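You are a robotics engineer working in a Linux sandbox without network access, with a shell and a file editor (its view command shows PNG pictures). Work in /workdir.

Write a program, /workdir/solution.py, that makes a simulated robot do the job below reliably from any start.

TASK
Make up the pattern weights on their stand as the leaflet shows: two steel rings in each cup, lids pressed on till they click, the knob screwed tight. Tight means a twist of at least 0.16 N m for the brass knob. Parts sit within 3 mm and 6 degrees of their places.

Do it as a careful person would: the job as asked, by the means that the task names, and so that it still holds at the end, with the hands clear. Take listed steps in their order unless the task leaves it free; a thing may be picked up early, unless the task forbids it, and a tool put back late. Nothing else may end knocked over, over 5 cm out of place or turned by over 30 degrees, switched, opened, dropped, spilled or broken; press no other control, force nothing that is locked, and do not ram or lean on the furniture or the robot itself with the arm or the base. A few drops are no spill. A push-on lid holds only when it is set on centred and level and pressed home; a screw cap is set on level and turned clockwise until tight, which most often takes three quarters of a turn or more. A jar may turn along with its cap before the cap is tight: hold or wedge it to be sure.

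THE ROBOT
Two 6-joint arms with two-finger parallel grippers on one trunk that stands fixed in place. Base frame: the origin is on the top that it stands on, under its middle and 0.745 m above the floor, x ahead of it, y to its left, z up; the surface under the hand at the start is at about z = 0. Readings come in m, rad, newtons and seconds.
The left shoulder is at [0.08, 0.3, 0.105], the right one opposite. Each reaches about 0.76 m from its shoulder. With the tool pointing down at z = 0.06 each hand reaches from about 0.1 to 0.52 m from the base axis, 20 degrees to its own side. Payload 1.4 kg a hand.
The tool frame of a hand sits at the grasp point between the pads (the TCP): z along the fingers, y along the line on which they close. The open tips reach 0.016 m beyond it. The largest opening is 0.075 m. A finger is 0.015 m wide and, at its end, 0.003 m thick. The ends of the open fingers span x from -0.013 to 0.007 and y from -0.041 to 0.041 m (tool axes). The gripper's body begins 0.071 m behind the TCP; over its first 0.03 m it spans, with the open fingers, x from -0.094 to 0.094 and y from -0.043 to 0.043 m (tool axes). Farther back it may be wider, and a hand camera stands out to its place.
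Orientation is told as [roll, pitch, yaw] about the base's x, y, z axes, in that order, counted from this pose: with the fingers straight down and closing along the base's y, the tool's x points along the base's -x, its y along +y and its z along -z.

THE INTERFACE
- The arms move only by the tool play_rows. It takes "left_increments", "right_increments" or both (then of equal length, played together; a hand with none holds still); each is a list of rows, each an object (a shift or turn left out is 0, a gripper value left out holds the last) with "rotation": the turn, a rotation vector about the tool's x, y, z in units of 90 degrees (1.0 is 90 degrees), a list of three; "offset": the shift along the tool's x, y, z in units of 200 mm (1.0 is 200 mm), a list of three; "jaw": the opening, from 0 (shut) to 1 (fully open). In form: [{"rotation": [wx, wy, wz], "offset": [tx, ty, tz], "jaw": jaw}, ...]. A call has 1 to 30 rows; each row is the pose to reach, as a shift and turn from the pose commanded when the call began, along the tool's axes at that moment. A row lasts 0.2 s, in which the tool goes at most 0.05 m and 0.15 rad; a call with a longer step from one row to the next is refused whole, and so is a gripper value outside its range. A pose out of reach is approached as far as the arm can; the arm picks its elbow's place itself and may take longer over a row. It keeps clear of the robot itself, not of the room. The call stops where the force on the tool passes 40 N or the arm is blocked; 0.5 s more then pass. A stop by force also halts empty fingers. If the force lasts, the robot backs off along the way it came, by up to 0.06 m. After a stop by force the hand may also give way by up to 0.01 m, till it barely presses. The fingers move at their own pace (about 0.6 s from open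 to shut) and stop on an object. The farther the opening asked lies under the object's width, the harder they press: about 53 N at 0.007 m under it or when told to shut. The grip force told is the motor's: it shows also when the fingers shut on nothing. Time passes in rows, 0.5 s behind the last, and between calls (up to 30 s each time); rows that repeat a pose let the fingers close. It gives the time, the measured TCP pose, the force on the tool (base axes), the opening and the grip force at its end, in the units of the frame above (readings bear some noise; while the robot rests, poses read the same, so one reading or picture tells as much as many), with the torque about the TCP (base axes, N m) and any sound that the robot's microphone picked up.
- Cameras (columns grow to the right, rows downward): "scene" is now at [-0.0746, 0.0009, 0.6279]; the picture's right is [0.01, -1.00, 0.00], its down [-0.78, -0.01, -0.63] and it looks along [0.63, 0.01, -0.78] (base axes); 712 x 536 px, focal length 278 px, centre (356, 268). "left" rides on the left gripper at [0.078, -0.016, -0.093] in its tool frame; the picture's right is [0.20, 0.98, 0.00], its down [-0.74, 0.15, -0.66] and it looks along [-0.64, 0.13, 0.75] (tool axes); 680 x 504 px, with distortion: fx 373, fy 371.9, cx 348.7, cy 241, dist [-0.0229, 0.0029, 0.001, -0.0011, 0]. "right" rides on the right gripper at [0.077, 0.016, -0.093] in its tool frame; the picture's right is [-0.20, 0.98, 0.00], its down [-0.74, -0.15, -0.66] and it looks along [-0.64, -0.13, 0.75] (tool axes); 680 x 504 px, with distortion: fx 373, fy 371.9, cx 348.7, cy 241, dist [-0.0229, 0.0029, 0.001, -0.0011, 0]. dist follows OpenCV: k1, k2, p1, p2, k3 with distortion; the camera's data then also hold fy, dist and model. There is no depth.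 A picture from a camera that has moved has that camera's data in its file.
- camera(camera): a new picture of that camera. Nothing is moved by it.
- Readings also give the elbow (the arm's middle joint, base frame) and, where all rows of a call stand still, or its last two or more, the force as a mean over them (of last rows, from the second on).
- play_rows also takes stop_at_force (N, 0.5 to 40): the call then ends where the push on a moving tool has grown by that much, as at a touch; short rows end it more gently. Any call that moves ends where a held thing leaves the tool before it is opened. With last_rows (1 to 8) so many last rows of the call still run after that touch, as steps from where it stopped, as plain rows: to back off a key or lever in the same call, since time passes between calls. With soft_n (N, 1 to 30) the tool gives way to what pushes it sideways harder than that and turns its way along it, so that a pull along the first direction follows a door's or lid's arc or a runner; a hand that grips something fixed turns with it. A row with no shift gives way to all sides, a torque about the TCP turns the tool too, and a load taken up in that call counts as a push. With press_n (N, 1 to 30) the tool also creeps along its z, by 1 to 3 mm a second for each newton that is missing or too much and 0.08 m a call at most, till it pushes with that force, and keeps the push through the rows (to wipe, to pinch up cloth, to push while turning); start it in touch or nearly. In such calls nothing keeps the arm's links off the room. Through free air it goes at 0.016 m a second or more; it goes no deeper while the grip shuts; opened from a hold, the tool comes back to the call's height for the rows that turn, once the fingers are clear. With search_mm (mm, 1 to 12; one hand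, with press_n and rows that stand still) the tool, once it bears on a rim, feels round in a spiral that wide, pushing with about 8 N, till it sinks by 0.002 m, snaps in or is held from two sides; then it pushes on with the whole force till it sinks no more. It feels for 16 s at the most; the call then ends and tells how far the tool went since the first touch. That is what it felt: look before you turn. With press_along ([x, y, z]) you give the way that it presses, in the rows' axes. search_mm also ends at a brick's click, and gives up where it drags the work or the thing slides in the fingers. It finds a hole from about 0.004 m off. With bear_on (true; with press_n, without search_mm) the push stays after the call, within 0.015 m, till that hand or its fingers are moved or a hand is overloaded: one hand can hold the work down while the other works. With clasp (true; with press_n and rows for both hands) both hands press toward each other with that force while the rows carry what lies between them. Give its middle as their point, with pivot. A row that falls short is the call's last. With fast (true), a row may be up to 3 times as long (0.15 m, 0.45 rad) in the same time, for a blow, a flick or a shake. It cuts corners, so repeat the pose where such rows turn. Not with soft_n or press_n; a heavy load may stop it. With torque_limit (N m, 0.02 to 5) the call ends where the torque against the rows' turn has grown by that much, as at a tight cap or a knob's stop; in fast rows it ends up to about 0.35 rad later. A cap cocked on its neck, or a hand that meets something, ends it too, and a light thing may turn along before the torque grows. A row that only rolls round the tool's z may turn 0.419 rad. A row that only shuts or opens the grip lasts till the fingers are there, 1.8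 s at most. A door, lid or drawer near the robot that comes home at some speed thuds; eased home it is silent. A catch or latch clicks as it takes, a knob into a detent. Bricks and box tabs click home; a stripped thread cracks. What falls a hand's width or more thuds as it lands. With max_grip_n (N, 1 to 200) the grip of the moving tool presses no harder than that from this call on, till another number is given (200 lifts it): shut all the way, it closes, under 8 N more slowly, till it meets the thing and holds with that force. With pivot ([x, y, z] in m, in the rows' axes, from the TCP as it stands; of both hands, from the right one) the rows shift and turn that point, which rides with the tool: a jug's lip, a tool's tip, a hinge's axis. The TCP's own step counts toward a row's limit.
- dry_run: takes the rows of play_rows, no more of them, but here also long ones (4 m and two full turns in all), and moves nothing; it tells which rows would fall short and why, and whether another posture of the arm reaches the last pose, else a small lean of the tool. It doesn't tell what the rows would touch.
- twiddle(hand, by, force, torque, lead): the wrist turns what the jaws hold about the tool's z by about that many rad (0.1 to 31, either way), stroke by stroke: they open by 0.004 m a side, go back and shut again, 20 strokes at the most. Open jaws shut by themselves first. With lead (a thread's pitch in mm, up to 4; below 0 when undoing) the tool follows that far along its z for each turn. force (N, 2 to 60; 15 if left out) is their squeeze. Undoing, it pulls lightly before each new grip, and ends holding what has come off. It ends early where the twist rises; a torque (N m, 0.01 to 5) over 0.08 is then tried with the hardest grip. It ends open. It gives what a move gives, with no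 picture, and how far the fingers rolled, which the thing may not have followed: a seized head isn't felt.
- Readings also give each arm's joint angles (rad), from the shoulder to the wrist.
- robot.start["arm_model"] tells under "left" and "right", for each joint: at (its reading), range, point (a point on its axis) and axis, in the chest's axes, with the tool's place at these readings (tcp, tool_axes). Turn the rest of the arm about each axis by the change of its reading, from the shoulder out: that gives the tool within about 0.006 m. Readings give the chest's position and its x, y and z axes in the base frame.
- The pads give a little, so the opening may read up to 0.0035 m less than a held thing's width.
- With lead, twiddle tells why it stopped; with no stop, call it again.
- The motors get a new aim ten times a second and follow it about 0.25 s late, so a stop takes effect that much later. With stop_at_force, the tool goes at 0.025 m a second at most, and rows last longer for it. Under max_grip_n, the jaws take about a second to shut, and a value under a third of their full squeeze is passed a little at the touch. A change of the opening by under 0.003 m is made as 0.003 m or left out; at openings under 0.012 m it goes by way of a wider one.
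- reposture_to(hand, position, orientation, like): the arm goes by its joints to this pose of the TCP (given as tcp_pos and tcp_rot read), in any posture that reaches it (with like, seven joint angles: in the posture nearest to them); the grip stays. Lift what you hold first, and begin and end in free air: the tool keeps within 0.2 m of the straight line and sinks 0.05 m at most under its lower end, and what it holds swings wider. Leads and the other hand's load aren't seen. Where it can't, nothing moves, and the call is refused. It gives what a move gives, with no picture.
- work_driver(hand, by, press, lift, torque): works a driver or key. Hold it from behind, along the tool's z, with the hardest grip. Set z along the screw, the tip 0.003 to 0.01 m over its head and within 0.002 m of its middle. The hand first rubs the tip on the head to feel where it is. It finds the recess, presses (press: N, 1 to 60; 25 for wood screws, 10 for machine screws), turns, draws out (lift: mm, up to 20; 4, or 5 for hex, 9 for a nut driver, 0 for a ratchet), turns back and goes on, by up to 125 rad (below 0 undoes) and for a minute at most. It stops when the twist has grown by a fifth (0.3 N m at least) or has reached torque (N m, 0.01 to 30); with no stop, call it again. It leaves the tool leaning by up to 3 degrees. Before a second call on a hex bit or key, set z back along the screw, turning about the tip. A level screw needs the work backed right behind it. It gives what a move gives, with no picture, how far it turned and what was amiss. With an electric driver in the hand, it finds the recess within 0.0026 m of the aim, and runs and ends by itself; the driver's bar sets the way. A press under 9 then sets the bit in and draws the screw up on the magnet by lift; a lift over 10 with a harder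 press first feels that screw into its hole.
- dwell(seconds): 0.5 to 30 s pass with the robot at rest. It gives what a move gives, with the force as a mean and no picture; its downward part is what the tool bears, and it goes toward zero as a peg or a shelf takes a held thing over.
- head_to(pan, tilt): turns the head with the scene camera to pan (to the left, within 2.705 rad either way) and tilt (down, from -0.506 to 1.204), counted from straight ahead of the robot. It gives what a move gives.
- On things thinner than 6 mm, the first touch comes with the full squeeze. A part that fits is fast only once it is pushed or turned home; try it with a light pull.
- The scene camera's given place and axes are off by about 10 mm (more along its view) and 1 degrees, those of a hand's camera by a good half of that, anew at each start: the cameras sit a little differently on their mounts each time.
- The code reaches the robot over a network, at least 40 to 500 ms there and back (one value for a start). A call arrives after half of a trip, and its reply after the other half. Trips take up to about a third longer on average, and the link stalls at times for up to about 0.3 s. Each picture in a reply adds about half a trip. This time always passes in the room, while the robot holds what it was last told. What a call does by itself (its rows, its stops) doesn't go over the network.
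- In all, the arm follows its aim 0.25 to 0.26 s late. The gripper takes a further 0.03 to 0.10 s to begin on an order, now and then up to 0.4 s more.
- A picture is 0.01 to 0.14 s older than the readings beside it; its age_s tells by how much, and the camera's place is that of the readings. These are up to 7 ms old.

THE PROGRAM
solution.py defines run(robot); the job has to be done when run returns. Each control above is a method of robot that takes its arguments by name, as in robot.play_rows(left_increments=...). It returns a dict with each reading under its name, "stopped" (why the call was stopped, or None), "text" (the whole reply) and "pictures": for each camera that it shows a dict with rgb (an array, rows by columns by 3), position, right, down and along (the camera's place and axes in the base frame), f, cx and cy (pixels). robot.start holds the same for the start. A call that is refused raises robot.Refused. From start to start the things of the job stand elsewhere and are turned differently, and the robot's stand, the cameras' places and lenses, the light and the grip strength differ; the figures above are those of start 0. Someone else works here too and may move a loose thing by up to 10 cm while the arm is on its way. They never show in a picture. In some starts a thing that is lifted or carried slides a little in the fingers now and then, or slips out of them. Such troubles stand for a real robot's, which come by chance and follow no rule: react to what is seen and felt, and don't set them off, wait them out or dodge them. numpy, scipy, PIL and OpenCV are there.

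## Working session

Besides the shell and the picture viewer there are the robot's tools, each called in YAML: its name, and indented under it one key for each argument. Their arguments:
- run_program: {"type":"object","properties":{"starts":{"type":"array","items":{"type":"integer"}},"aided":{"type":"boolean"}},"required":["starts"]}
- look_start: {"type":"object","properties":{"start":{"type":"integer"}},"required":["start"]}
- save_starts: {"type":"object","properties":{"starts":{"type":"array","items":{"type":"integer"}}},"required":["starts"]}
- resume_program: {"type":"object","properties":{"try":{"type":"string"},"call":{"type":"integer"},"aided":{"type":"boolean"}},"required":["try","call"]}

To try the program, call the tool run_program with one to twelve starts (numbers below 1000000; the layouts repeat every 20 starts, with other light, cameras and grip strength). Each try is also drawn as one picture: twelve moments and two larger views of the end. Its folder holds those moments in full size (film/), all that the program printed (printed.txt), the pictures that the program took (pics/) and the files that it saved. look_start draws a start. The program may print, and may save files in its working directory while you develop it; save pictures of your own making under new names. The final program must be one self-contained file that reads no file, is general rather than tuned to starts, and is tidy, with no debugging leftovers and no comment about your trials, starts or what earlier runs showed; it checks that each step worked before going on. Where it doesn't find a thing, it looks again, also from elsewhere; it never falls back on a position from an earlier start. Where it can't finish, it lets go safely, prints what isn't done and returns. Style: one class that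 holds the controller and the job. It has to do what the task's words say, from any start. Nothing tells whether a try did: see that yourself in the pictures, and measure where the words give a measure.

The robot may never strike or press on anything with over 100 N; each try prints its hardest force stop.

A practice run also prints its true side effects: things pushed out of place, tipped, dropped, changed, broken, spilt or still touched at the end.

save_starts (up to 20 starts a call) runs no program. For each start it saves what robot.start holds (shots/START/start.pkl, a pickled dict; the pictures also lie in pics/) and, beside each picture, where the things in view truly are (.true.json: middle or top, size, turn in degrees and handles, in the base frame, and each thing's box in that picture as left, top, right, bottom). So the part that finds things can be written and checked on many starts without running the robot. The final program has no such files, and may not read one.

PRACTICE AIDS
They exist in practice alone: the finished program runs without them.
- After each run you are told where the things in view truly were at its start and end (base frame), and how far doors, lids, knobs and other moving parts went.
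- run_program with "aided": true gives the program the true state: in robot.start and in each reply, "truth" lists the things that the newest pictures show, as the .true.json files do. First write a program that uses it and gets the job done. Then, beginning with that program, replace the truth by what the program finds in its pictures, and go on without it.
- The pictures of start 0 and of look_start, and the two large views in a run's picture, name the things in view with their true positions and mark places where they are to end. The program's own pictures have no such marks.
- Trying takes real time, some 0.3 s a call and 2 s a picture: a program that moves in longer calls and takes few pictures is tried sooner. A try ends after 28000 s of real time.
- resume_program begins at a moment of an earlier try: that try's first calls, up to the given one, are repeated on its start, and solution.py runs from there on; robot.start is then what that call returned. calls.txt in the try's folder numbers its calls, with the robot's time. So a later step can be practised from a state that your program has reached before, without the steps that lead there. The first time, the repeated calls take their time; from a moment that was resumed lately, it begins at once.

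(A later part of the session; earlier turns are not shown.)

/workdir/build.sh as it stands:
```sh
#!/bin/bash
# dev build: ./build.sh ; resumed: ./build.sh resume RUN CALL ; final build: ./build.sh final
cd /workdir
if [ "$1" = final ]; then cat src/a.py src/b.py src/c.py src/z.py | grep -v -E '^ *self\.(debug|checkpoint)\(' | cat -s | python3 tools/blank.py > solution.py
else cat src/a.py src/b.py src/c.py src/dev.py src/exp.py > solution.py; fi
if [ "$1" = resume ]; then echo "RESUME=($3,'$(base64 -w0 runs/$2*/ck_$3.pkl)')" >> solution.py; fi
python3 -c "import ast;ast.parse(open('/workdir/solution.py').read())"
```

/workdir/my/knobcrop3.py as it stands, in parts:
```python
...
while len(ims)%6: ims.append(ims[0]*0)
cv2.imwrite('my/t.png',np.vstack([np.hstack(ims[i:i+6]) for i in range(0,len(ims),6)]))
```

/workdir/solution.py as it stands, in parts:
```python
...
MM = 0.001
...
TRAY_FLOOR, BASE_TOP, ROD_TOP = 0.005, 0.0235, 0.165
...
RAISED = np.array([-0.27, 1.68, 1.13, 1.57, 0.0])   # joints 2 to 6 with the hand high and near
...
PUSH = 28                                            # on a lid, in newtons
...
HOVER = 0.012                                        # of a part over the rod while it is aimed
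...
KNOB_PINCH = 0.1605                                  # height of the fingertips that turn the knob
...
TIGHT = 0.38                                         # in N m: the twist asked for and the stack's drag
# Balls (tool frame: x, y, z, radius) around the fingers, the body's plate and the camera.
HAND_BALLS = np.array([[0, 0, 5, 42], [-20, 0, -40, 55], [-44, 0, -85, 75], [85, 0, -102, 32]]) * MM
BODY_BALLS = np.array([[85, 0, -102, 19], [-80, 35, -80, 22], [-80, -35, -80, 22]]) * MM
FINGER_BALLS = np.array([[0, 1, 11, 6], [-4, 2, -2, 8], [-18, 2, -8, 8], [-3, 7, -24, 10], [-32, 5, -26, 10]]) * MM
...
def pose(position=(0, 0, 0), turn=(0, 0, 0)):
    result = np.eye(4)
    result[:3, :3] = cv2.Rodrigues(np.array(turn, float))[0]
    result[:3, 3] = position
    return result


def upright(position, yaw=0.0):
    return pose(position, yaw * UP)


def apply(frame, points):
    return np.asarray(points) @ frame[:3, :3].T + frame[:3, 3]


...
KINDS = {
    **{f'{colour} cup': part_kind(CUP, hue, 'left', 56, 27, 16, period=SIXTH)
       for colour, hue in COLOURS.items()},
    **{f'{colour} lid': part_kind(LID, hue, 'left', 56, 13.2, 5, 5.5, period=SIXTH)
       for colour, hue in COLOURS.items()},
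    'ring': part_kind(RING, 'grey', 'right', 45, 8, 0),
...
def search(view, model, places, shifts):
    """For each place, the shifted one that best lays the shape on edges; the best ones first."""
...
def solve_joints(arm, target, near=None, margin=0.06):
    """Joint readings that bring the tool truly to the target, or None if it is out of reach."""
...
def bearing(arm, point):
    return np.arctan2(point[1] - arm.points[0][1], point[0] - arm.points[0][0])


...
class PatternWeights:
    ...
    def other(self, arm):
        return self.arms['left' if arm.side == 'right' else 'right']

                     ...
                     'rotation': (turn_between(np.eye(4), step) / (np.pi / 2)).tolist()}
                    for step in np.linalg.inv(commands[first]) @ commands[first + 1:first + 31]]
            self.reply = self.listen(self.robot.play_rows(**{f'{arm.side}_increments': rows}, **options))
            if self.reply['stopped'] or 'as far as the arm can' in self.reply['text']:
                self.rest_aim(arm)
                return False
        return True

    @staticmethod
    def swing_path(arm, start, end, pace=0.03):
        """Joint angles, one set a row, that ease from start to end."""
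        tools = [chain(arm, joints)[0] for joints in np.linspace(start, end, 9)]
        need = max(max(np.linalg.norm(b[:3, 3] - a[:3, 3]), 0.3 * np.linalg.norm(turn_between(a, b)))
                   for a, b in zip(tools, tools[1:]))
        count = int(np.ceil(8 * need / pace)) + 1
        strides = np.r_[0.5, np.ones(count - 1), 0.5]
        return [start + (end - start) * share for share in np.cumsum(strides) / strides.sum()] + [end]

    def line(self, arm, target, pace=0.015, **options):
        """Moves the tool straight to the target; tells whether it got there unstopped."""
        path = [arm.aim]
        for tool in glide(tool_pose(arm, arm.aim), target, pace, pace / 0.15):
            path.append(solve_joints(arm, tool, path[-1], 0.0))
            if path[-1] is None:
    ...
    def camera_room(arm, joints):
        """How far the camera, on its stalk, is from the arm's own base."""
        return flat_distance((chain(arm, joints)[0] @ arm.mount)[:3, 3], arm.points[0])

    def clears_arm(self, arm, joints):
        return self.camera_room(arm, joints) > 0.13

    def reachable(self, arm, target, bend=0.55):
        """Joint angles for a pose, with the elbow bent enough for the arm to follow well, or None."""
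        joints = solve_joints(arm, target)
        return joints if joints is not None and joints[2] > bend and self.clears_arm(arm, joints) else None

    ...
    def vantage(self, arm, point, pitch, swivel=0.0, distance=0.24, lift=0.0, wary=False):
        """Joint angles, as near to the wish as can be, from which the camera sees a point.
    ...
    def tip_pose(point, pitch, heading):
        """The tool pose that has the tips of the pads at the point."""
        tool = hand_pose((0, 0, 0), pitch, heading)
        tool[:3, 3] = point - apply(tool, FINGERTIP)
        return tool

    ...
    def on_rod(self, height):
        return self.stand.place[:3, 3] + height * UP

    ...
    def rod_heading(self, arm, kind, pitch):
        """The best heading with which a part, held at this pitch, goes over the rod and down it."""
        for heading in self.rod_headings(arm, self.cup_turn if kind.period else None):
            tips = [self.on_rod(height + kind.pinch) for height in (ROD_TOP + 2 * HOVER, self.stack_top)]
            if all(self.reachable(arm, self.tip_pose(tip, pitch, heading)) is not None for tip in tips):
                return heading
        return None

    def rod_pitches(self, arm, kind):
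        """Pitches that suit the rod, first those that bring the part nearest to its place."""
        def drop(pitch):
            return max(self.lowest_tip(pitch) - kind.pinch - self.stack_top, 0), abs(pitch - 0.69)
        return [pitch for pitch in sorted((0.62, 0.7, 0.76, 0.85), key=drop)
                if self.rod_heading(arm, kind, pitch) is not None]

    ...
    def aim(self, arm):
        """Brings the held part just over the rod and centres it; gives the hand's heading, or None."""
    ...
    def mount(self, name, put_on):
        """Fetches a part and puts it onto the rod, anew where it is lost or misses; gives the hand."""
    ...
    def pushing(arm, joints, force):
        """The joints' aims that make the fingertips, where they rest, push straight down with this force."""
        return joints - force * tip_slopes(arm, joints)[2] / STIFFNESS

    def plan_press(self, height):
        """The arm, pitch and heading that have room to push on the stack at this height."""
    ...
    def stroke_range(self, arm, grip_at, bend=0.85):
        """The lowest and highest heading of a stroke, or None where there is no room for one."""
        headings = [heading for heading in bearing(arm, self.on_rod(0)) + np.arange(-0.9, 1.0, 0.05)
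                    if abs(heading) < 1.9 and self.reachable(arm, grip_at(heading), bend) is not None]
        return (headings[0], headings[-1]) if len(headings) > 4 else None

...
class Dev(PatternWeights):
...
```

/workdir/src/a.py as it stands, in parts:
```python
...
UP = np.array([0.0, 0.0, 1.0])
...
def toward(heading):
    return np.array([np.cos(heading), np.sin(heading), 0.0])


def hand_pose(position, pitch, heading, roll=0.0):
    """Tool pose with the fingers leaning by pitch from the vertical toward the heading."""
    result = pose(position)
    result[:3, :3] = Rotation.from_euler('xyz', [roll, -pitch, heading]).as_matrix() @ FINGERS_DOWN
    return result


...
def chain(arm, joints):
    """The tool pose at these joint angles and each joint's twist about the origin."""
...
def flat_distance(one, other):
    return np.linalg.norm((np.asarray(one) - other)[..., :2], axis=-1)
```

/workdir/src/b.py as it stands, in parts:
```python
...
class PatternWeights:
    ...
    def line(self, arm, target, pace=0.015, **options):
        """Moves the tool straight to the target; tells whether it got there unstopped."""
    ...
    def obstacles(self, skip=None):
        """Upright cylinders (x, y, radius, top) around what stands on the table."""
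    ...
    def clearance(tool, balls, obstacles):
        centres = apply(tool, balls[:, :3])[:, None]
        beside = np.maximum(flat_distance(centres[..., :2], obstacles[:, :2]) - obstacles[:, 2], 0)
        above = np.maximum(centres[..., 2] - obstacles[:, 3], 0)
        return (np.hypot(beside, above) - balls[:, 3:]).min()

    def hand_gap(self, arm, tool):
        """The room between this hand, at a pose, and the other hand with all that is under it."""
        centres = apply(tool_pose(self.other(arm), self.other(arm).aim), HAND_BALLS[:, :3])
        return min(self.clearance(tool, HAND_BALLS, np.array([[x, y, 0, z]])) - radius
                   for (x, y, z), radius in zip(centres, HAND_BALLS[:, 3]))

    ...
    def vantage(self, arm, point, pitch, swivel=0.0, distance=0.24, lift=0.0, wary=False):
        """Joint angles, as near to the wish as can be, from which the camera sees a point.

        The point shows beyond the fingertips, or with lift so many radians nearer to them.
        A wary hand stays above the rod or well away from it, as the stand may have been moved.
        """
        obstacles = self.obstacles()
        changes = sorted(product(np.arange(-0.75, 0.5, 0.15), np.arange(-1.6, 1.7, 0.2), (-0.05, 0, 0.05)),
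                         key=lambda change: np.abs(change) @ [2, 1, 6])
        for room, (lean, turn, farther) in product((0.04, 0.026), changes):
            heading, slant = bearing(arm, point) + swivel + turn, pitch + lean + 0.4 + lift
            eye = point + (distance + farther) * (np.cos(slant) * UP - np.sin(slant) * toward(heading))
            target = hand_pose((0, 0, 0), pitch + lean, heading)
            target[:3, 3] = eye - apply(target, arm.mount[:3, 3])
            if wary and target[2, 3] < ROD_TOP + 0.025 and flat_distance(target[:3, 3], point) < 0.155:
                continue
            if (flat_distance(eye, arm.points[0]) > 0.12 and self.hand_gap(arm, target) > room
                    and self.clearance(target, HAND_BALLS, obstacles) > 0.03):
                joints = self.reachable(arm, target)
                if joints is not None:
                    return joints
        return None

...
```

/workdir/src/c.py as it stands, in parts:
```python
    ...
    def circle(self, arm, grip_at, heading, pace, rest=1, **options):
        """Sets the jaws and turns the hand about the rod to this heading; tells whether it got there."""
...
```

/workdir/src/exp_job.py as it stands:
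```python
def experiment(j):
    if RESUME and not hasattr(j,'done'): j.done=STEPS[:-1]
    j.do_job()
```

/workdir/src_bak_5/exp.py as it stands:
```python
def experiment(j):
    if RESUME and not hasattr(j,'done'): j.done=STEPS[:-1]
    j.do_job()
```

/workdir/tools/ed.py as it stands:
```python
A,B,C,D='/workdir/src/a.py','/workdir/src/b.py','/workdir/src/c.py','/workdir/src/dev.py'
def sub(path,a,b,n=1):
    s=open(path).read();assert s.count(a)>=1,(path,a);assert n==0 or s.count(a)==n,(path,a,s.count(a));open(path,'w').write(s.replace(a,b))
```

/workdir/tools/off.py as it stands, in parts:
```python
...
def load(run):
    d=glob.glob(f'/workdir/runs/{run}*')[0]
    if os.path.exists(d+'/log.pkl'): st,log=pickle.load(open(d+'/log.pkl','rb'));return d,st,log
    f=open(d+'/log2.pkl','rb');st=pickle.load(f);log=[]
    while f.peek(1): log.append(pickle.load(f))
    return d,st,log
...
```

```bash
cd /workdir && python3 - <<'E'
import pickle,re,collections
import numpy as np
import solution as S
for run in ('055_start106','055_start1'):
    out,arms=pickle.load(open(f'runs/{run}/dry.pkl','rb'))
    print(len(out))
    c=collections.Counter(re.sub(r'[\d.]+','N',t)[:160] for _,_,t in out)
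    for k,v in c.most_common(8): print(v,repr(k))
print([t for _,_,t in out if 'body' in t][:2])
a=arms['left'];np.set_printoptions(precision=3,suppress=True);print(a.points,a.axes,a.zero,a.limits,a.tool)
E
```

```text
300
286 'every row is in reach'
2 "right hand would fall short: row N, N, N, N (row N: the arm would meet the robot's body; short by N m and N rad; no clear posture reaches the last pose from her"
2 "right hand would fall short: row N, N (row N: the arm would meet the robot's body; short by N m and N rad; no clear posture reaches the last pose from here; it "
1 "left hand would fall short: row N, N, N (row N: the arm would meet the robot's body; short by N m and N rad; no clear posture reaches the last pose from here; i"
1 "left hand would fall short: row N (row N: the arm would meet the robot's body; short by N m and N rad; no clear posture reaches the last pose from here; it does"
1 "left hand would fall short: row N, N, N, N (row N: the arm would meet the robot's body; short by N m and N rad; no clear posture reaches the last pose from here"
1 "left hand would fall short: row N, N, N, N, N, N, N (row N: the arm would meet the robot's body; short by N m and N rad; another posture of the arm reaches the "
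1 "left hand would fall short: row N, N, N, N, N, N (row N: the arm would meet the robot's body; short by N m and N rad; no clear posture reaches the last pose fro"
300
287 'every row is in reach'
3 "left hand would fall short: row N (row N: the arm would meet the robot's body; short by N m and N rad; no clear posture reaches the last pose from here; it does"
2 "left hand would fall short: row N, N, N, N, N, N, N, N, N (row N: the arm would meet the robot's body; short by N m and N rad; no clear posture reaches the last"
2 "right hand would fall short: row N (row N: the arm would meet the robot's body; short by N m and N rad; no clear posture reaches the last pose from here; it doe"
1 "left hand would fall short: row N, N, N, N, N, N (row N: the arm would meet the robot's body; short by N m and N rad; no clear posture reaches the last pose fro"
1 "left hand would fall short: row N, N, N, N, N, N, N, N, N, N (row N: the arm would meet the robot's body; short by N m and N rad; no clear posture reaches the l"
1 "left hand would fall short: row N, N, N (row N: the arm would meet the robot's body; short by N m and N rad; no clear posture reaches the last pose from here; i"
1 "right hand would fall short: row N, N, N, N (row N: the arm would meet the robot's body; short by N m and N rad; no clear posture reaches the last pose from her"
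["left hand would fall short: row 30 (row 30: the arm would meet the robot's body; short by 0.009 m and 0.035 rad; no clear posture reaches the last pose from here; it does with the tool turned by [0.105, 0.419, -0.297] rad about the base axes)", "left hand would fall short: row 22, 23, 24, 25, 26, 27, 28, 29, 30 (row 22: the arm would meet the robot's body; short by 0.01 m and 0.035 rad; no clear posture reaches the last pose from here; it does with the tool turned by [0.0, 0.209, -0.157] rad about the base axes)"]
[[0.06  0.3   0.064]
 [0.08  0.3   0.105]
 [0.191 0.299 0.344]
 [0.444 0.297 0.345]
 [0.483 0.296 0.271]
 [0.443 0.296 0.235]] [[ 0.     0.    -1.   ]
 [ 0.009  1.     0.   ]
 [ 0.009  1.     0.   ]
 [ 0.009  1.     0.   ]
 [ 1.    -0.009 -0.002]
 [ 0.002  0.012  1.   ]] [0.009 0.436 1.373 1.334 1.559 0.01 ] [[-2.583  3.019]
 [-1.536  2.059]
 [ 0.035  3.054]
 [-1.536  1.536]
 [ 0.035  3.107]
 [-2.059  2.059]] [[-1.    -0.001 -0.002  0.399]
 [-0.001  1.    -0.012  0.295]
 [ 0.002 -0.012 -1.     0.104]
 [ 0.     0.     0.     1.   ]]
```

```bash
cd /workdir && cat > tools/body.py <<'E'
import pickle,re,sys
import numpy as np
sys.path.insert(0,'/workdir')
import solution as S
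np.set_printoptions(precision=0,suppress=True,linewidth=220)
def pts(arm,q):
    frame,P=np.eye(4),[]
    for point,axis,ch in zip(arm.points,arm.axes,q-arm.zero):
        P.append(S.apply(frame,point));j=S.pose(turn=axis*ch);j[:3,3]=point-j[:3,:3]@point;frame=frame@j
    T=frame@arm.tool
    return np.array(P[2:]+[S.apply(T,p) for p in ([0,0,-.09],[0,0,0],arm.mount[:3,3],[-.08,0,-.085])])
free,blocked=[],[]
for run in ('055_start106','055_start1'):
    out,arms=pickle.load(open(f'/workdir/runs/{run}/dry.pkl','rb'))
    for side,path,t in out:
        m=re.search(r'fall short: row (\d+)',t)
        k=int(m[1])-1 if m else len(path)
        if m and "robot's body" in t: blocked.append((arms[side],path[k],path[k-1]))
        free+=[(arms[side],q) for q in path[max(k-6,0):k]]
if __name__=='__main__':
    print('elbow p4 p5 p6 body tcp cam plate')
    for a,q,p in blocked:
        P=pts(a,q)*1e3;i=np.argmin(np.hypot(P[:,0],P[:,1]))
        print(a.side[0],(q*100),np.hypot(P[:,0],P[:,1]),i,P[i])
    D=np.array([np.hypot(*pts(a,q)[:,:2].T) for a,q in free])*1e3
    print('free min',D.min(0),np.percentile(D,1,axis=0))
E
python3 tools/body.py
```

```text
elbow p4 p5 p6 body tcp cam plate
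l [143.  43. 153. 116. 158.  75.] [188. 136. 166. 137.  94.  95.  17. 174.] 6 [ 10. -14. 157.]
l [155.  43. 137. 118. 174.  77.] [182. 106. 149. 124.  92. 113.  39. 170.] 6 [-15. -36. 177.]
l [153.   1. 191.  68. 208.  69.] [283.  76.  87.  95.  89. 145.  30. 149.] 6 [ 30.   4. 141.]
l [147.   2. 202.  74. 203.  86.] [281.  92.  99. 107.  94. 138.  35. 158.] 6 [ 28.  21. 114.]
l [151.  -2. 230.  11. 222.  57.] [293.  96.  80.  99. 106. 172.  58. 151.] 6 [58.  5. 60.]
r [146.   0. 202.  93. 129. -98.] [286.  95.  97.  82. 107.  81. 175.  47.] 7 [ 43.  18. 179.]
r [152.  38. 166.  91. 185.  95.] [193. 101. 142. 122.  95. 124.  45. 171.] 6 [ -6.  44. 111.]
r [147. -15. 227.  52. 155.  -4.] [325. 115.  91.  92.  98.  89. 131.  95.] 5 [89. -2. 60.]
r [174.  -4. 172.  65. 238.  61.] [296.  46.  37.  43.  58. 138.  25. 101.] 6 [  2.  25. 208.]
r [143.  47. 148. 116. 159.  74.] [179. 144. 176. 146. 104. 107.  29. 184.] 6 [ 13.  25. 153.]
r [152. -10. 220.  62. 172.  32.] [311.  97.  76.  83.  82.  87. 104. 105.] 2 [ 76.   2. 243.]
r [145.  17. 171. 102. 192.  96.] [244. 100. 127. 120.  97. 134.  24. 172.] 6 [ 22.  12. 158.]
r [172. -33. 231.  54. 210.  61.] [372. 124.  50.  70.  71.  79.  94.  77.] 2 [ 22. -45. 277.]
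l [150. -26. 225.  59. 139. -28.] [352. 124.  84.  83.  94.  64. 147.  59.] 7 [ 58. -11. 202.]
l [150.  -5. 237.  42. 249. 108.] [299. 105.  80. 113. 121. 189.  73. 165.] 6 [67. 30. 36.]
l [152.  -9. 218.  55. 230.  88.] [309.  94.  75.  98. 100. 162.  50. 150.] 6 [45. 22. 94.]
l [145.   7. 224.  47. 242. 111.] [269.  99. 100. 121. 126. 195.  73. 178.] 6 [73.  3. 37.]
l [146. -11. 243.  25. 229.  79.] [316. 123.  94. 119. 122. 179.  77. 166.] 6 [63. 45. 43.]
l [172. -21. 222.  16. 212.  34.] [341.  95.  19.  35.  43. 111.  20.  78.] 2 [ 17.   8. 303.]
l [158.  13. 159. 103. 195.  74.] [252.  57.  91.  84.  67. 113.   3. 138.] 6 [ -3.   0. 195.]
l [138. -31. 251.  31. 132. -33.] [364. 161. 122. 118. 124.  89. 170.  85.] 7 [ 84.  11. 160.]
r [172.   1. 156. 111. 242.  99.] [282.  40.  35.  42.  49. 121.   7. 100.] 6 [ -4.   6. 220.]
r [148.  20. 211.  11. 210.  53.] [237.  88. 118. 126. 128. 194.  72. 183.] 6 [63. 36. 46.]
r [150.  29. 151. 119. 170.  72.] [214.  96. 131. 109.  74.  91.   5. 153.] 6 [ -2.  -4. 191.]
r [157. -11. 217.  65. 170.  27.] [315.  89.  62.  69.  72.  71. 105.  87.] 2 [ 62.   2. 254.]
r [176.  -7. 169. 116. 252. 113.] [304.  56.   8.  38.  45. 114.  17.  88.] 2 [  1.   8. 360.]
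free min [135.  25.   3.  28.  22.  62.   5.  19.] [178.  60.  44.  61.  62.  79.  27.  71.]
```

```bash
cd /workdir && python3 - <<'E'
import sys;sys.path.insert(0,'tools')
from body import *
import cv2
im=np.full((520,8*220,3),255,np.uint8)
names='elbow p4 p5 p6 body tcp cam plate'.split()
def dot(k,p,c,r=1):
    if abs(p[1])<.04: cv2.circle(im,(int(k*220+70+p[0]*600),int(500-p[2]*1000)),r,c,-1)
for a,q in free:
    for k,p in enumerate(pts(a,q)): dot(k,p,(160,160,160))
for a,q,_ in blocked:
    for k,p in enumerate(pts(a,q)): dot(k,p,(0,0,255),3)
for k,n in enumerate(names):
    cv2.line(im,(k*220+70,0),(k*220+70,500),(255,0,0));cv2.putText(im,n,(k*220+80,20),0,.6,(0,0,0))
cv2.imwrite('my/t.png',im)
E
```

```text
(no output)
```

View /workdir/my/t.png

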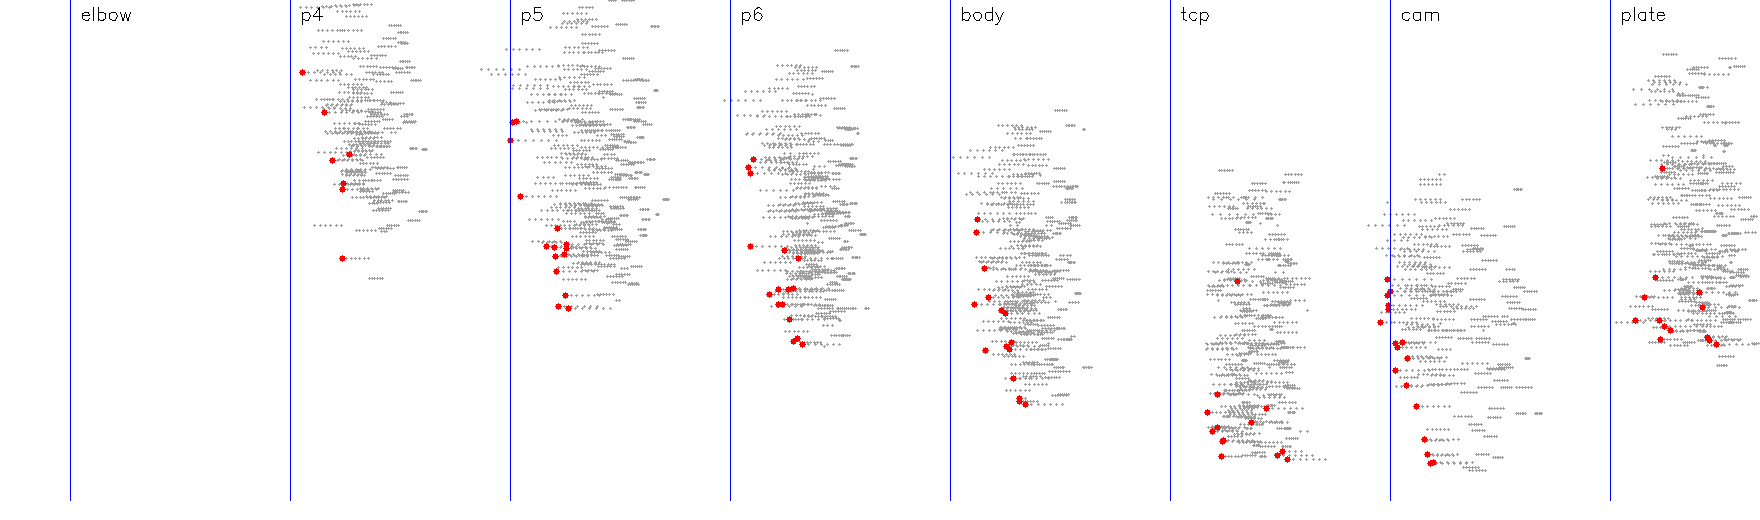

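```bash
cd /workdir && python3 - <<'E'
import sys;sys.path.insert(0,'tools')
from body import *
arm=[a for a,_,_ in blocked if a.side=='left'][0]
for q in ([1.735,-.239,1.899,.968,1.89,.459],[1.938,-.199,1.714,1.208,1.988,.67],[1.721,-.176,2.219,.742,2.375,1.174]):
    print((pts(arm,np.array(q))*1e3).round().astype(int).tolist())
B=np.array([pts(a,q) for a,q,_ in blocked])*1e3;F=np.array([pts(a,q) for a,q in free])*1e3
best=[]
for x0 in range(-20,60,5):
  for sl in np.arange(-.6,.01,.05):
    d=lambda P:np.hypot((P[...,0]-x0-sl*P[...,2])/np.hypot(1,sl),P[...,1])
    r=np.percentile(d(F),0.1,axis=0)
    ex=(d(B)-r).min(1)
    best.append((np.maximum(ex,0).mean(),ex.max(),x0,round(sl,2),r))
for b in sorted(best,key=lambda b:b[0])[:6]: print(b)
E
```

```text
[[67, 342, 362], [26, 96, 399], [15, 26, 354], [29, 42, 306], [25, 55, 247], [46, 9, 173], [-14, 110, 206], [50, -9, 288]]
[[72, 330, 364], [-15, 105, 437], [-39, 43, 386], [-17, 59, 340], [-21, 73, 282], [1, 29, 207], [-60, 129, 242], [5, 9, 322]]
[[64, 326, 365], [27, 83, 307], [18, 21, 251], [47, 45, 215], [48, 41, 155], [109, 10, 96], [-8, 45, 99], [100, 21, 212]]
(np.float64(2.3217904232219646), np.float64(16.331782766886988), 45, np.float64(-0.45), array([203., 138., 105., 104.,  88.,  63.,  40.,  72.]))
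(np.float64(2.3593295665178027), np.float64(15.561278651628768), 40, np.float64(-0.45), array([207., 142., 109., 108.,  92.,  67.,  44.,  76.]))
(np.float64(2.4658442970915635), np.float64(13.74553219112812), 50, np.float64(-0.5), array([208., 144., 110., 108.,  90.,  60.,  41.,  74.]))
(np.float64(2.566857361762072), np.float64(18.597522754790624), 55, np.float64(-0.45), array([196., 129.,  97.,  95.,  78.,  55.,  33.,  63.]))
(np.float64(2.607684257286998), np.float64(17.912874182509746), 50, np.float64(-0.45), array([199., 134., 101.,  99.,  83.,  59.,  36.,  67.]))
(np.float64(2.629062903991757), np.float64(13.290370884788992), 45, np.float64(-0.5), array([212., 148., 114., 113.,  94.,  64.,  44.,  78.]))
```

View /workdir/runs/053_start106/film/10_723s.png

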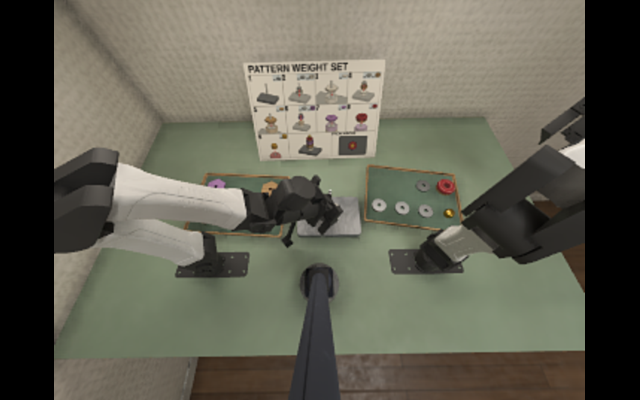

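```bash
cd /workdir && python3 - <<'E'
import sys;sys.path.insert(0,'tools')
from body import *
arm=[a for a,_,_ in blocked if a.side=='left'][0]
extra=[(arm,np.array(q),None) for q in ([1.735,-.239,1.899,.968,1.89,.459],[1.938,-.199,1.714,1.208,1.988,.67])]
TB=[S.chain(a,q)[0] for a,q,_ in blocked+extra];TF=[S.chain(a,q)[0] for a,q in free]
res=[]
for wz in (-140,-160,-180):
  balls=np.vstack([S.HAND_BALLS,[-.044,0,wz*1e-3,0]])
  B=np.array([S.apply(T,balls[:,:3]) for T in TB])*1e3;F=np.array([S.apply(T,balls[:,:3]) for T in TF])*1e3
  for x0 in range(0,60,10):
   for sl in np.arange(-.55,-.2,.05):
    for wr in range(60,120,10):
      rad=np.r_[balls[:4,3]*1e3,wr]
      d=lambda P:(np.hypot((P[...,0]-x0-sl*P[...,2])/np.hypot(1,sl),P[...,1])-rad).min(1)
      R=d(B).max();res.append(((d(F)<R).mean(),R,d(B).min(),wz,x0,round(sl,2),wr))
for r in sorted(res)[:10]: print(np.round(r,3).tolist())
E
```

```text
[0.02, 21.947, -11.066, -140.0, 50.0, -0.5, 110.0]
[0.021, 30.458, -4.333, -140.0, 40.0, -0.5, 110.0]
[0.022, 25.713, -11.786, -140.0, 40.0, -0.45, 110.0]
[0.022, 17.425, -20.851, -140.0, 50.0, -0.45, 110.0]
[0.022, 39.02, 0.171, -140.0, 30.0, -0.5, 110.0]
[0.023, 16.854, -21.171, -160.0, 50.0, -0.45, 110.0]
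[0.023, 47.624, 6.268, -140.0, 20.0, -0.5, 110.0]
[0.024, 28.355, -5.566, -140.0, 50.0, -0.55, 110.0]
[0.024, 34.415, -2.711, -140.0, 30.0, -0.45, 110.0]
[0.024, 56.265, 13.321, -140.0, 10.0, -0.5, 110.0]
```

```bash
cd /workdir && cp src/exp_job.py src/exp.py && python3 - <<'E'
import sys; sys.path.insert(0,'tools')
from ed import *
sub(A,"""BODY_BALLS = np""","""WRIST_BALLS = np.vstack([HAND_BALLS, np.array([-44, 0, -140, 110]) * MM])
BODY_BALLS = np""")
sub(A,"""# Balls (tool frame""","""MAST_FOOT, MAST_LEAN = np.array([0.03, 0, 0]), np.array([-0.447, 0, 0.894])   # under the scene camera
# Balls (tool frame""")
sub(B,"""    def clears_arm(self, arm, joints):
        return self.camera_room(arm, joints) > 0.13
""","""    @staticmethod
    def clears_mast(tool):
        beside = np.cross(apply(tool, WRIST_BALLS[:, :3]) - MAST_FOOT, MAST_LEAN)
        return (np.linalg.norm(beside, axis=1) - WRIST_BALLS[:, 3]).min() > 0.045

    def clears_robot(self, arm, joints):
        return self.camera_room(arm, joints) > 0.13 and self.clears_mast(chain(arm, joints)[0])
""")
sub(B,"self.clears_arm(","self.clears_robot(",0)
E
./build.sh; cat > tools/feas.py <<'E'
import pickle,sys
import numpy as np
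sys.path.insert(0,'/workdir')
import solution as S
from solution import *
def make(ck):
    j=S.Dev.__new__(S.Dev);j.__dict__.update(pickle.load(open(ck,'rb')));j.things=[];j.failed_presses=[];j.debug=lambda *a:None
    return j
def check(j,x,y,yaw):
    j.stand.place=upright([x,y,0],yaw);out=[]
    for a in j.arms.values(): a.aim=np.r_[-0.9,RAISED]
    j.stack_top=BASE_TOP
    for a in j.arms.values():
        for p,s in ((.35,0),(.5,.6),(.5,-.6)):
            if j.vantage(a,j.on_rod(.04),p,s,.33,.2,wary=True) is None: out.append('vs'+a.side[0])
    for name,top in (('white cup',BASE_TOP),('ring',.05),('white lid',.05),('purple lid',.12),('pincushion',.127),('knob',.152)):
        j.stack_top=top;k=KINDS[name];a=j.arms[k.side];p=j.rod_pitches(a,k)
        if not p:
            a=j.other(a);p=j.rod_pitches(a,k);out.append(('swap:' if p else 'NONE:')+name)
            if not p: continue
        h=j.rod_heading(a,k,p[0]);a.aim=solve_joints(a,j.tip_pose(j.on_rod(ROD_TOP+2*HOVER+k.pinch),p[0],h))
        if j.vantage(j.other(a),j.on_rod(.155),.6,0,.28,.15,wary=True) is None: out.append('watch:'+name)
        if name=='knob':
            r=[np.ptp(j.stroke_range(a,partial(j.tip_pose,j.on_rod(KNOB_PINCH),q)) or 0) for q in (.7,.85,1.)]
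            if max(r)<1: out.append('stroke%.1f'%max(r))
        a.aim=np.r_[-0.9,RAISED]
        if j.vantage(a,j.on_rod(top+.015),.4,0,.22,-.08) is None: out.append('insp:'+name)
    for h,top in ((.058,.05),(.093,.085),(.127,.12)):
        j.stack_top=top
        try:
            a,p,hd=j.plan_press(h)
            q=j.reachable(a,j.tip_pose(j.on_rod(h),p,hd));aim=j.pushing(a,q,PUSH)
            c=max(0.17-j.camera_room(a,aim),0.1*(aim[3]+0.1-a.limits[3,1]),0)
            if h<.06 or c>0: out.append('press%d:%s%.2f/%.1f/c%.0f'%(h*1e3,a.side[0],p,hd-bearing(a,j.on_rod(0)),c*1e3))
        except RuntimeError: out.append('NOPRESS%d'%(h*1e3))
    return out
if __name__=='__main__':
    j=make('/workdir/runs/054_start106/ck_53.pkl')
    for x in map(float,sys.argv[1].split(',')):
        for y in map(float,sys.argv[2].split(',')):
            for yaw in (-1.57,-1.3): print(x,y,yaw,*check(j,x,y,yaw),flush=True)
E
time python3 tools/feas.py 0.16,0.19,0.22 -0.09,-0.03,0.03,0.09
```

```text
0.16 -0.09 -1.57 vsr vsr vsr watch:white cup insp:ring watch:white lid watch:purple lid insp:pincushion insp:knob press58:l0.92/-0.8/c0
0.16 -0.09 -1.3 vsr vsr vsr watch:white cup insp:ring watch:white lid watch:purple lid insp:pincushion insp:knob press58:l0.92/-0.8/c0
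0.16 -0.03 -1.57 watch:white cup watch:white lid watch:purple lid press58:l0.92/-0.8/c21
0.16 -0.03 -1.3 watch:white cup watch:white lid watch:purple lid press58:l0.92/-0.8/c21
0.16 0.03 -1.57 watch:ring watch:pincushion watch:knob press58:r0.92/0.8/c0
0.16 0.03 -1.3 watch:ring watch:pincushion watch:knob press58:r0.92/0.8/c0
0.16 0.09 -1.57 vsl vsl vsl swap:white cup watch:white cup watch:ring insp:white lid insp:purple lid watch:pincushion watch:knob press58:r0.92/0.5/c0
0.16 0.09 -1.3 vsl vsl vsl watch:ring insp:white lid insp:purple lid watch:pincushion watch:knob press58:r0.92/0.5/c0
0.19 -0.09 -1.57 vsr vsr vsr watch:white cup insp:ring watch:white lid watch:purple lid insp:pincushion insp:knob press58:l0.92/-0.8/c0
0.19 -0.09 -1.3 vsr vsr vsr watch:white cup insp:ring watch:white lid watch:purple lid insp:pincushion insp:knob press58:l0.92/-0.8/c0
0.19 -0.03 -1.57 watch:white cup watch:white lid watch:purple lid press58:l0.92/-0.8/c13
0.19 -0.03 -1.3 watch:white cup watch:white lid watch:purple lid press58:l0.92/-0.8/c13
0.19 0.03 -1.57 watch:ring watch:pincushion watch:knob press58:r0.92/0.8/c0
0.19 0.03 -1.3 watch:ring watch:pincushion watch:knob press58:r0.92/0.8/c0
0.19 0.09 -1.57 vsl vsl vsl swap:white cup watch:white cup watch:ring insp:white lid watch:pincushion watch:knob press58:r0.92/0.5/c0
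0.19 0.09 -1.3 vsl vsl vsl watch:ring insp:white lid watch:pincushion watch:knob press58:r0.92/0.5/c0
0.22 -0.09 -1.57 vsr vsr vsr watch:white cup watch:white lid watch:purple lid press58:l0.92/-0.5/c0
0.22 -0.09 -1.3 vsr vsr vsr watch:white cup watch:white lid watch:purple lid press58:l0.92/-0.5/c0
0.22 -0.03 -1.57 press58:l0.92/-0.8/c3
0.22 -0.03 -1.3 press58:l0.92/-0.8/c3
0.22 0.03 -1.57 watch:ring watch:pincushion watch:knob press58:r0.92/0.8/c0
0.22 0.03 -1.3 watch:ring watch:pincushion watch:knob press58:r0.92/0.8/c0
0.22 0.09 -1.57 vsl vsl vsl watch:ring watch:pincushion watch:knob press58:r0.92/-0.5/c0
0.22 0.09 -1.3 vsl vsl vsl watch:ring watch:pincushion watch:knob press58:r0.92/-0.5/c0
real	2m17.992s
user	2m16.649s
sys	0m0.060s
```

```bash
cd /workdir && python3 - <<'E'
import glob,json,re
for s in range(20):
    f=glob.glob(f'shots/{s}/pics/*scene*.true.json')
    if f:
        t=json.load(open(f[0]));t=t if isinstance(t,list) else t.get('things',t)
        print(s,[(x['name'],x.get('centre',x.get('middle'))[:2],x.get('yaw')) for x in t if 'stand' in x['name'] or 'tray' in x['name']])
for f in sorted(glob.glob('runs/0[3-5]*/log.txt')):
    st=re.findall(r"\('stand', (-?\d+), (-?\d+), \d+, (-?[\d.]+)",open(f).read())
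    n=int(f.split('start')[1].split('/')[0])%20
    g=glob.glob(f'shots/{n}/pics/*scene*.true.json')
    if st and g:
        t=json.load(open(g[0]));t=t if isinstance(t,list) else t.get('things',t)
        c=[x for x in t if 'stand' in x['name']][0];c=c.get('centre',c.get('middle'))
        d=(int(st[-1][0])-round(c[0]*1e3),int(st[-1][1])-round(c[1]*1e3))
        if abs(d[0])+abs(d[1])>8: print(f,st[-1],d)
E
```

```text
0 [('weight stand', [0.395, 0.078], -102.0), ('ring tray', [0.372, -0.237], -91.0)]
1 [('weight stand', [0.356, -0.032], -82.0), ('cup tray', [0.373, 0.265], -77.0)]
2 [('weight stand', [0.324, 0.078], -85.0), ('ring tray', [0.32, -0.217], -103.0), ('cup tray', [0.288, 0.357], -91.0)]
3 [('weight stand', [0.288, -0.018], -95.0), ('ring tray', [0.32, -0.33], -86.0), ('cup tray', [0.312, 0.26], -91.0)]
4 [('weight stand', [0.359, 0.072], -91.0), ('cup tray', [0.351, 0.375], -105.0)]
5 [('weight stand', [0.387, 0.086], -78.0), ('ring tray', [0.35, -0.232], -80.0), ('cup tray', [0.331, 0.393], -82.0)]
6 [('weight stand', [0.248, -0.024], -94.0), ('ring tray', [0.267, -0.305], -99.0), ('cup tray', [0.255, 0.253], -94.0)]
7 [('weight stand', [0.36, -0.006], -84.0), ('cup tray', [0.344, 0.28], -93.0)]
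8 [('weight stand', [0.388, 0.019], -105.0), ('cup tray', [0.374, 0.337], -79.0)]
9 [('weight stand', [0.34, -0.034], -97.0), ('cup tray', [0.296, 0.258], -75.0), ('ring tray', [0.292, -0.321], -102.0)]
10 [('weight stand', [0.333, 0.073], -92.0), ('ring tray', [0.326, -0.208], -101.0)]
11 [('weight stand', [0.351, -0.041], -90.0), ('ring tray', [0.345, -0.309], -87.0)]
12 [('weight stand', [0.338, 0.108], -90.0), ('cup tray', [0.384, 0.438], -98.0), ('ring tray', [0.331, -0.157], -90.0)]
13 [('weight stand', [0.341, 0.146], -94.0), ('cup tray', [0.357, 0.419], -93.0), ('ring tray', [0.35, -0.166], -101.0)]
14 [('weight stand', [0.328, -0.024], -74.0), ('ring tray', [0.318, -0.328], -94.0), ('cup tray', [0.312, 0.258], -93.0)]
15 [('weight stand', [0.378, 0.081], -93.0), ('cup tray', [0.35, 0.363], -91.0)]
16 [('weight stand', [0.392, -0.048], -92.0), ('cup tray', [0.352, 0.243], -107.0)]
17 [('weight stand', [0.338, 0.038], -100.0), ('cup tray', [0.301, 0.345], -81.0), ('ring tray', [0.308, -0.263], -97.0)]
18 [('weight stand', [0.389, 0.074], -53.0), ('ring tray', [0.349, -0.24], -83.0)]
19 [('weight stand', [0.383, -0.03], -113.0), ('cup tray', [0.375, 0.293], -91.0)]
runs/032_start17/log.txt ('259', '35', '-78.0') (-79, -3)
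runs/044_start3/log.txt ('234', '-27', '-89.0') (-54, -9)
runs/051_start41/log.txt ('407', '-18', '-81.0') (51, 14)
runs/054_start106/log.txt ('186', '-28', '-89.0') (-62, -4)
```

```bash
cd /workdir && python3 - <<'E'
import sys; sys.path.insert(0,'tools')
from ed import *
sub(B,"""        changes = sorted(product(np.arange(-0.75, 0.5, 0.15), np.arange(-1.6, 1.7, 0.2), (-0.05, 0, 0.05)),
                         key=lambda change: np.abs(change) @ [2, 1, 6])
        for room, (lean, turn, farther) in product((0.04, 0.026), changes):
            heading, slant = bearing(arm, point) + swivel + turn, pitch + lean + 0.4 + lift
""","""        changes = sorted(product(np.arange(-0.75, 0.5, 0.15), np.arange(-1.6, 1.7, 0.2), (-0.05, 0, 0.05)),
                         key=lambda change: np.abs(change) @ [2, 1, 6])
        for rise, room, (lean, turn, farther) in product((lift, min(lift - 0.12, 0), -0.15), (0.04, 0.026), changes):
            heading, slant = bearing(arm, point) + swivel + turn, pitch + lean + 0.4 + rise
""")
E
./build.sh; time python3 tools/feas.py 0.16,0.19 -0.03 & python3 tools/feas.py 0.22,0.25 0.09,0.15; wait
```

```text
0.16 -0.03 -1.57 watch:purple lid press58:l0.92/-0.8/c21
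0.16 -0.03 -1.3 watch:white cup watch:white lid watch:purple lid press58:l0.92/-0.8/c21
0.22 0.09 -1.57 watch:ring watch:pincushion watch:knob press58:r0.92/-0.5/c0
0.19 -0.03 -1.57 watch:purple lid press58:l0.92/-0.8/c13
0.19 -0.03 -1.3 watch:white cup watch:white lid watch:purple lid press58:l0.92/-0.8/c13
0.22 0.09 -1.3 watch:ring watch:pincushion watch:knob press58:r0.92/-0.5/c0
0.22 0.15 -1.57 vsl vsl vsl insp:white cup watch:ring insp:white lid insp:purple lid watch:pincushion watch:knob press58:r0.92/0.0/c0
0.22 0.15 -1.3 vsl vsl vsl swap:white cup watch:white cup watch:ring swap:white lid watch:white lid swap:purple lid watch:purple lid watch:pincushion watch:knob press58:r0.92/0.0/c0
0.25 0.09 -1.57 watch:ring watch:pincushion watch:knob press58:r0.92/0.0/c1
0.25 0.09 -1.3 watch:ring watch:pincushion watch:knob press58:r0.92/0.0/c1
0.25 0.15 -1.57 watch:ring insp:white lid insp:purple lid watch:pincushion watch:knob press58:r0.92/0.0/c0
0.25 0.15 -1.3 watch:ring insp:white lid insp:purple lid watch:pincushion watch:knob press58:r0.92/0.0/c0
real	0m28.842s
user	0m28.358s
sys	0m0.045s
```

```bash
cd /workdir && cat > tools/feas2.py <<'E'
import sys;sys.path.insert(0,'/workdir/tools')
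from feas import *
import collections
j=make('/workdir/runs/054_start106/ck_53.pkl')
def scan(arm,point,wary,dists,lifts):
    ob=j.obstacles();ok=[];why=collections.Counter()
    for p,t,d,l in product(np.arange(-.6,1.3,.15),np.arange(-3.0,3.1,.2),dists,lifts):
        h=bearing(arm,point)+t;sl=p+.4+l;eye=point+d*(np.cos(sl)*UP-np.sin(sl)*toward(h))
        T=hand_pose((0,0,0),p,h);T[:3,3]=eye-apply(T,arm.mount[:3,3])
        if wary and T[2,3]<ROD_TOP+.025 and flat_distance(T[:3,3],point)<.155: why['wary']+=1
        elif flat_distance(eye,arm.points[0])<.12: why['eye']+=1
        elif j.hand_gap(arm,T)<.026: why['gap']+=1
        elif j.clearance(T,HAND_BALLS,ob)<.03: why['clr']+=1
        elif j.reachable(arm,T) is None: why['reach']+=1
        else: ok.append((round(p,2),round(t,1),d,l))
    print(dict(why),len(ok));print([tuple(map(float,o)) for o in ok[::max(1,len(ok)//25)]])
if __name__=='__main__':
  for x,y in ((.22,.15),(.25,.15),(.22,.09)):
    j.stand.place=upright([x,y,0],-1.57);L,R=j.arms['left'],j.arms['right']
    for a in (L,R): a.aim=np.r_[-0.9,RAISED]
    print(x,y,'vs');j.stack_top=BASE_TOP;scan(L,j.on_rod(.04),True,(.23,.28,.33),(0,.2))
    print('insp');j.stack_top=.12;scan(L,j.on_rod(.135),False,(.17,.22),(-.08,))
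    k=KINDS['ring'];j.stack_top=.05;p=j.rod_pitches(R,k);h=j.rod_heading(R,k,p[0]);R.aim=solve_joints(R,j.tip_pose(j.on_rod(ROD_TOP+2*HOVER+k.pinch),p[0],h))
    print('watch');scan(L,j.on_rod(.155),True,(.18,.23,.28,.33),(0,.15))
E
time python3 tools/feas2.py
```

```text
0.22 0.15 vs
{'wary': 1178, 'clr': 519, 'reach': 619, 'eye': 102} 0
[]
insp
{'clr': 373, 'reach': 367, 'eye': 66} 0
[]
watch
{'gap': 2258, 'eye': 271, 'reach': 416, 'wary': 279} 0
[]
0.25 0.15 vs
{'wary': 1178, 'clr': 518, 'reach': 621, 'eye': 101} 0
[]
insp
{'clr': 380, 'reach': 369, 'eye': 56} 1
[(0.6, 0.6, 0.22, -0.08)]
watch
{'gap': 2294, 'eye': 241, 'reach': 410, 'wary': 279} 0
[]
0.22 0.09 vs
{'wary': 1178, 'clr': 520, 'reach': 626, 'eye': 93} 1
[(-0.6, -2.4, 0.33, 0.2)]
insp
{'clr': 393, 'reach': 369, 'eye': 36} 8
[(-0.6, -2.8, 0.22, -0.08), (0.45, 0.4, 0.22, -0.08), (0.6, -0.6, 0.22, -0.08), (0.6, 0.6, 0.22, -0.08), (0.75, -0.6, 0.22, -0.08), (0.75, 0.6, 0.22, -0.08), (0.9, -0.6, 0.22, -0.08), (0.9, 0.6, 0.22, -0.08)]
watch
{'gap': 2345, 'eye': 201, 'reach': 399, 'wary': 279} 0
[]
real	0m19.784s
user	0m19.524s
sys	0m0.110s
```

```bash
cd /workdir && python3 - <<'E'
import sys; sys.path.insert(0,'tools')
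from ed import *
sub(B,"""        for rise, room, (lean, turn, farther) in product((lift, min(lift - 0.12, 0), -0.15), (0.04, 0.026), changes):
            heading, slant = bearing(arm, point) + swivel + turn, pitch + lean + 0.4 + rise
""","""        glances = [(lift, 0.0), (lift, 0.5), (lift, -0.5), (-0.12, 0.0), (-0.12, 0.5), (-0.12, -0.5)]
        for (rise, aside), room, (lean, turn, farther) in product(glances, (0.04, 0.026), changes):
            heading, slant = bearing(arm, point) + swivel + turn, pitch + lean + 0.4 + rise
""")
sub(B,"""            target = hand_pose((0, 0, 0), pitch + lean, heading)
""","""            target = hand_pose((0, 0, 0), pitch + lean, heading + aside)
""")
E
./build.sh; time python3 tools/feas.py 0.16,0.19 -0.03,0.03 & python3 tools/feas.py 0.22,0.25 0.09,0.15; wait
```

```text
0.16 -0.03 -1.57 press58:l0.92/-0.8/c21
0.16 -0.03 -1.3 press58:l0.92/-0.8/c21
0.22 0.09 -1.57 press58:r0.92/-0.5/c0
0.16 0.03 -1.57 press58:r0.92/0.8/c0
0.16 0.03 -1.3 press58:r0.92/0.8/c0
0.22 0.09 -1.3 press58:r0.92/-0.5/c0
0.19 -0.03 -1.57 press58:l0.92/-0.8/c13
0.19 -0.03 -1.3 press58:l0.92/-0.8/c13
0.22 0.15 -1.57 press58:r0.92/0.0/c0
0.19 0.03 -1.57 press58:r0.92/0.8/c0
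0.19 0.03 -1.3 press58:r0.92/0.8/c0
0.22 0.15 -1.3 swap:white cup swap:white lid swap:purple lid press58:r0.92/0.0/c0
0.25 0.09 -1.57 press58:r0.92/0.0/c1
0.25 0.09 -1.3 press58:r0.92/0.0/c1
0.25 0.15 -1.57 press58:r0.92/0.0/c0
0.25 0.15 -1.3 press58:r0.92/0.0/c0
real	0m27.071s
user	0m26.585s
sys	0m0.047s
```

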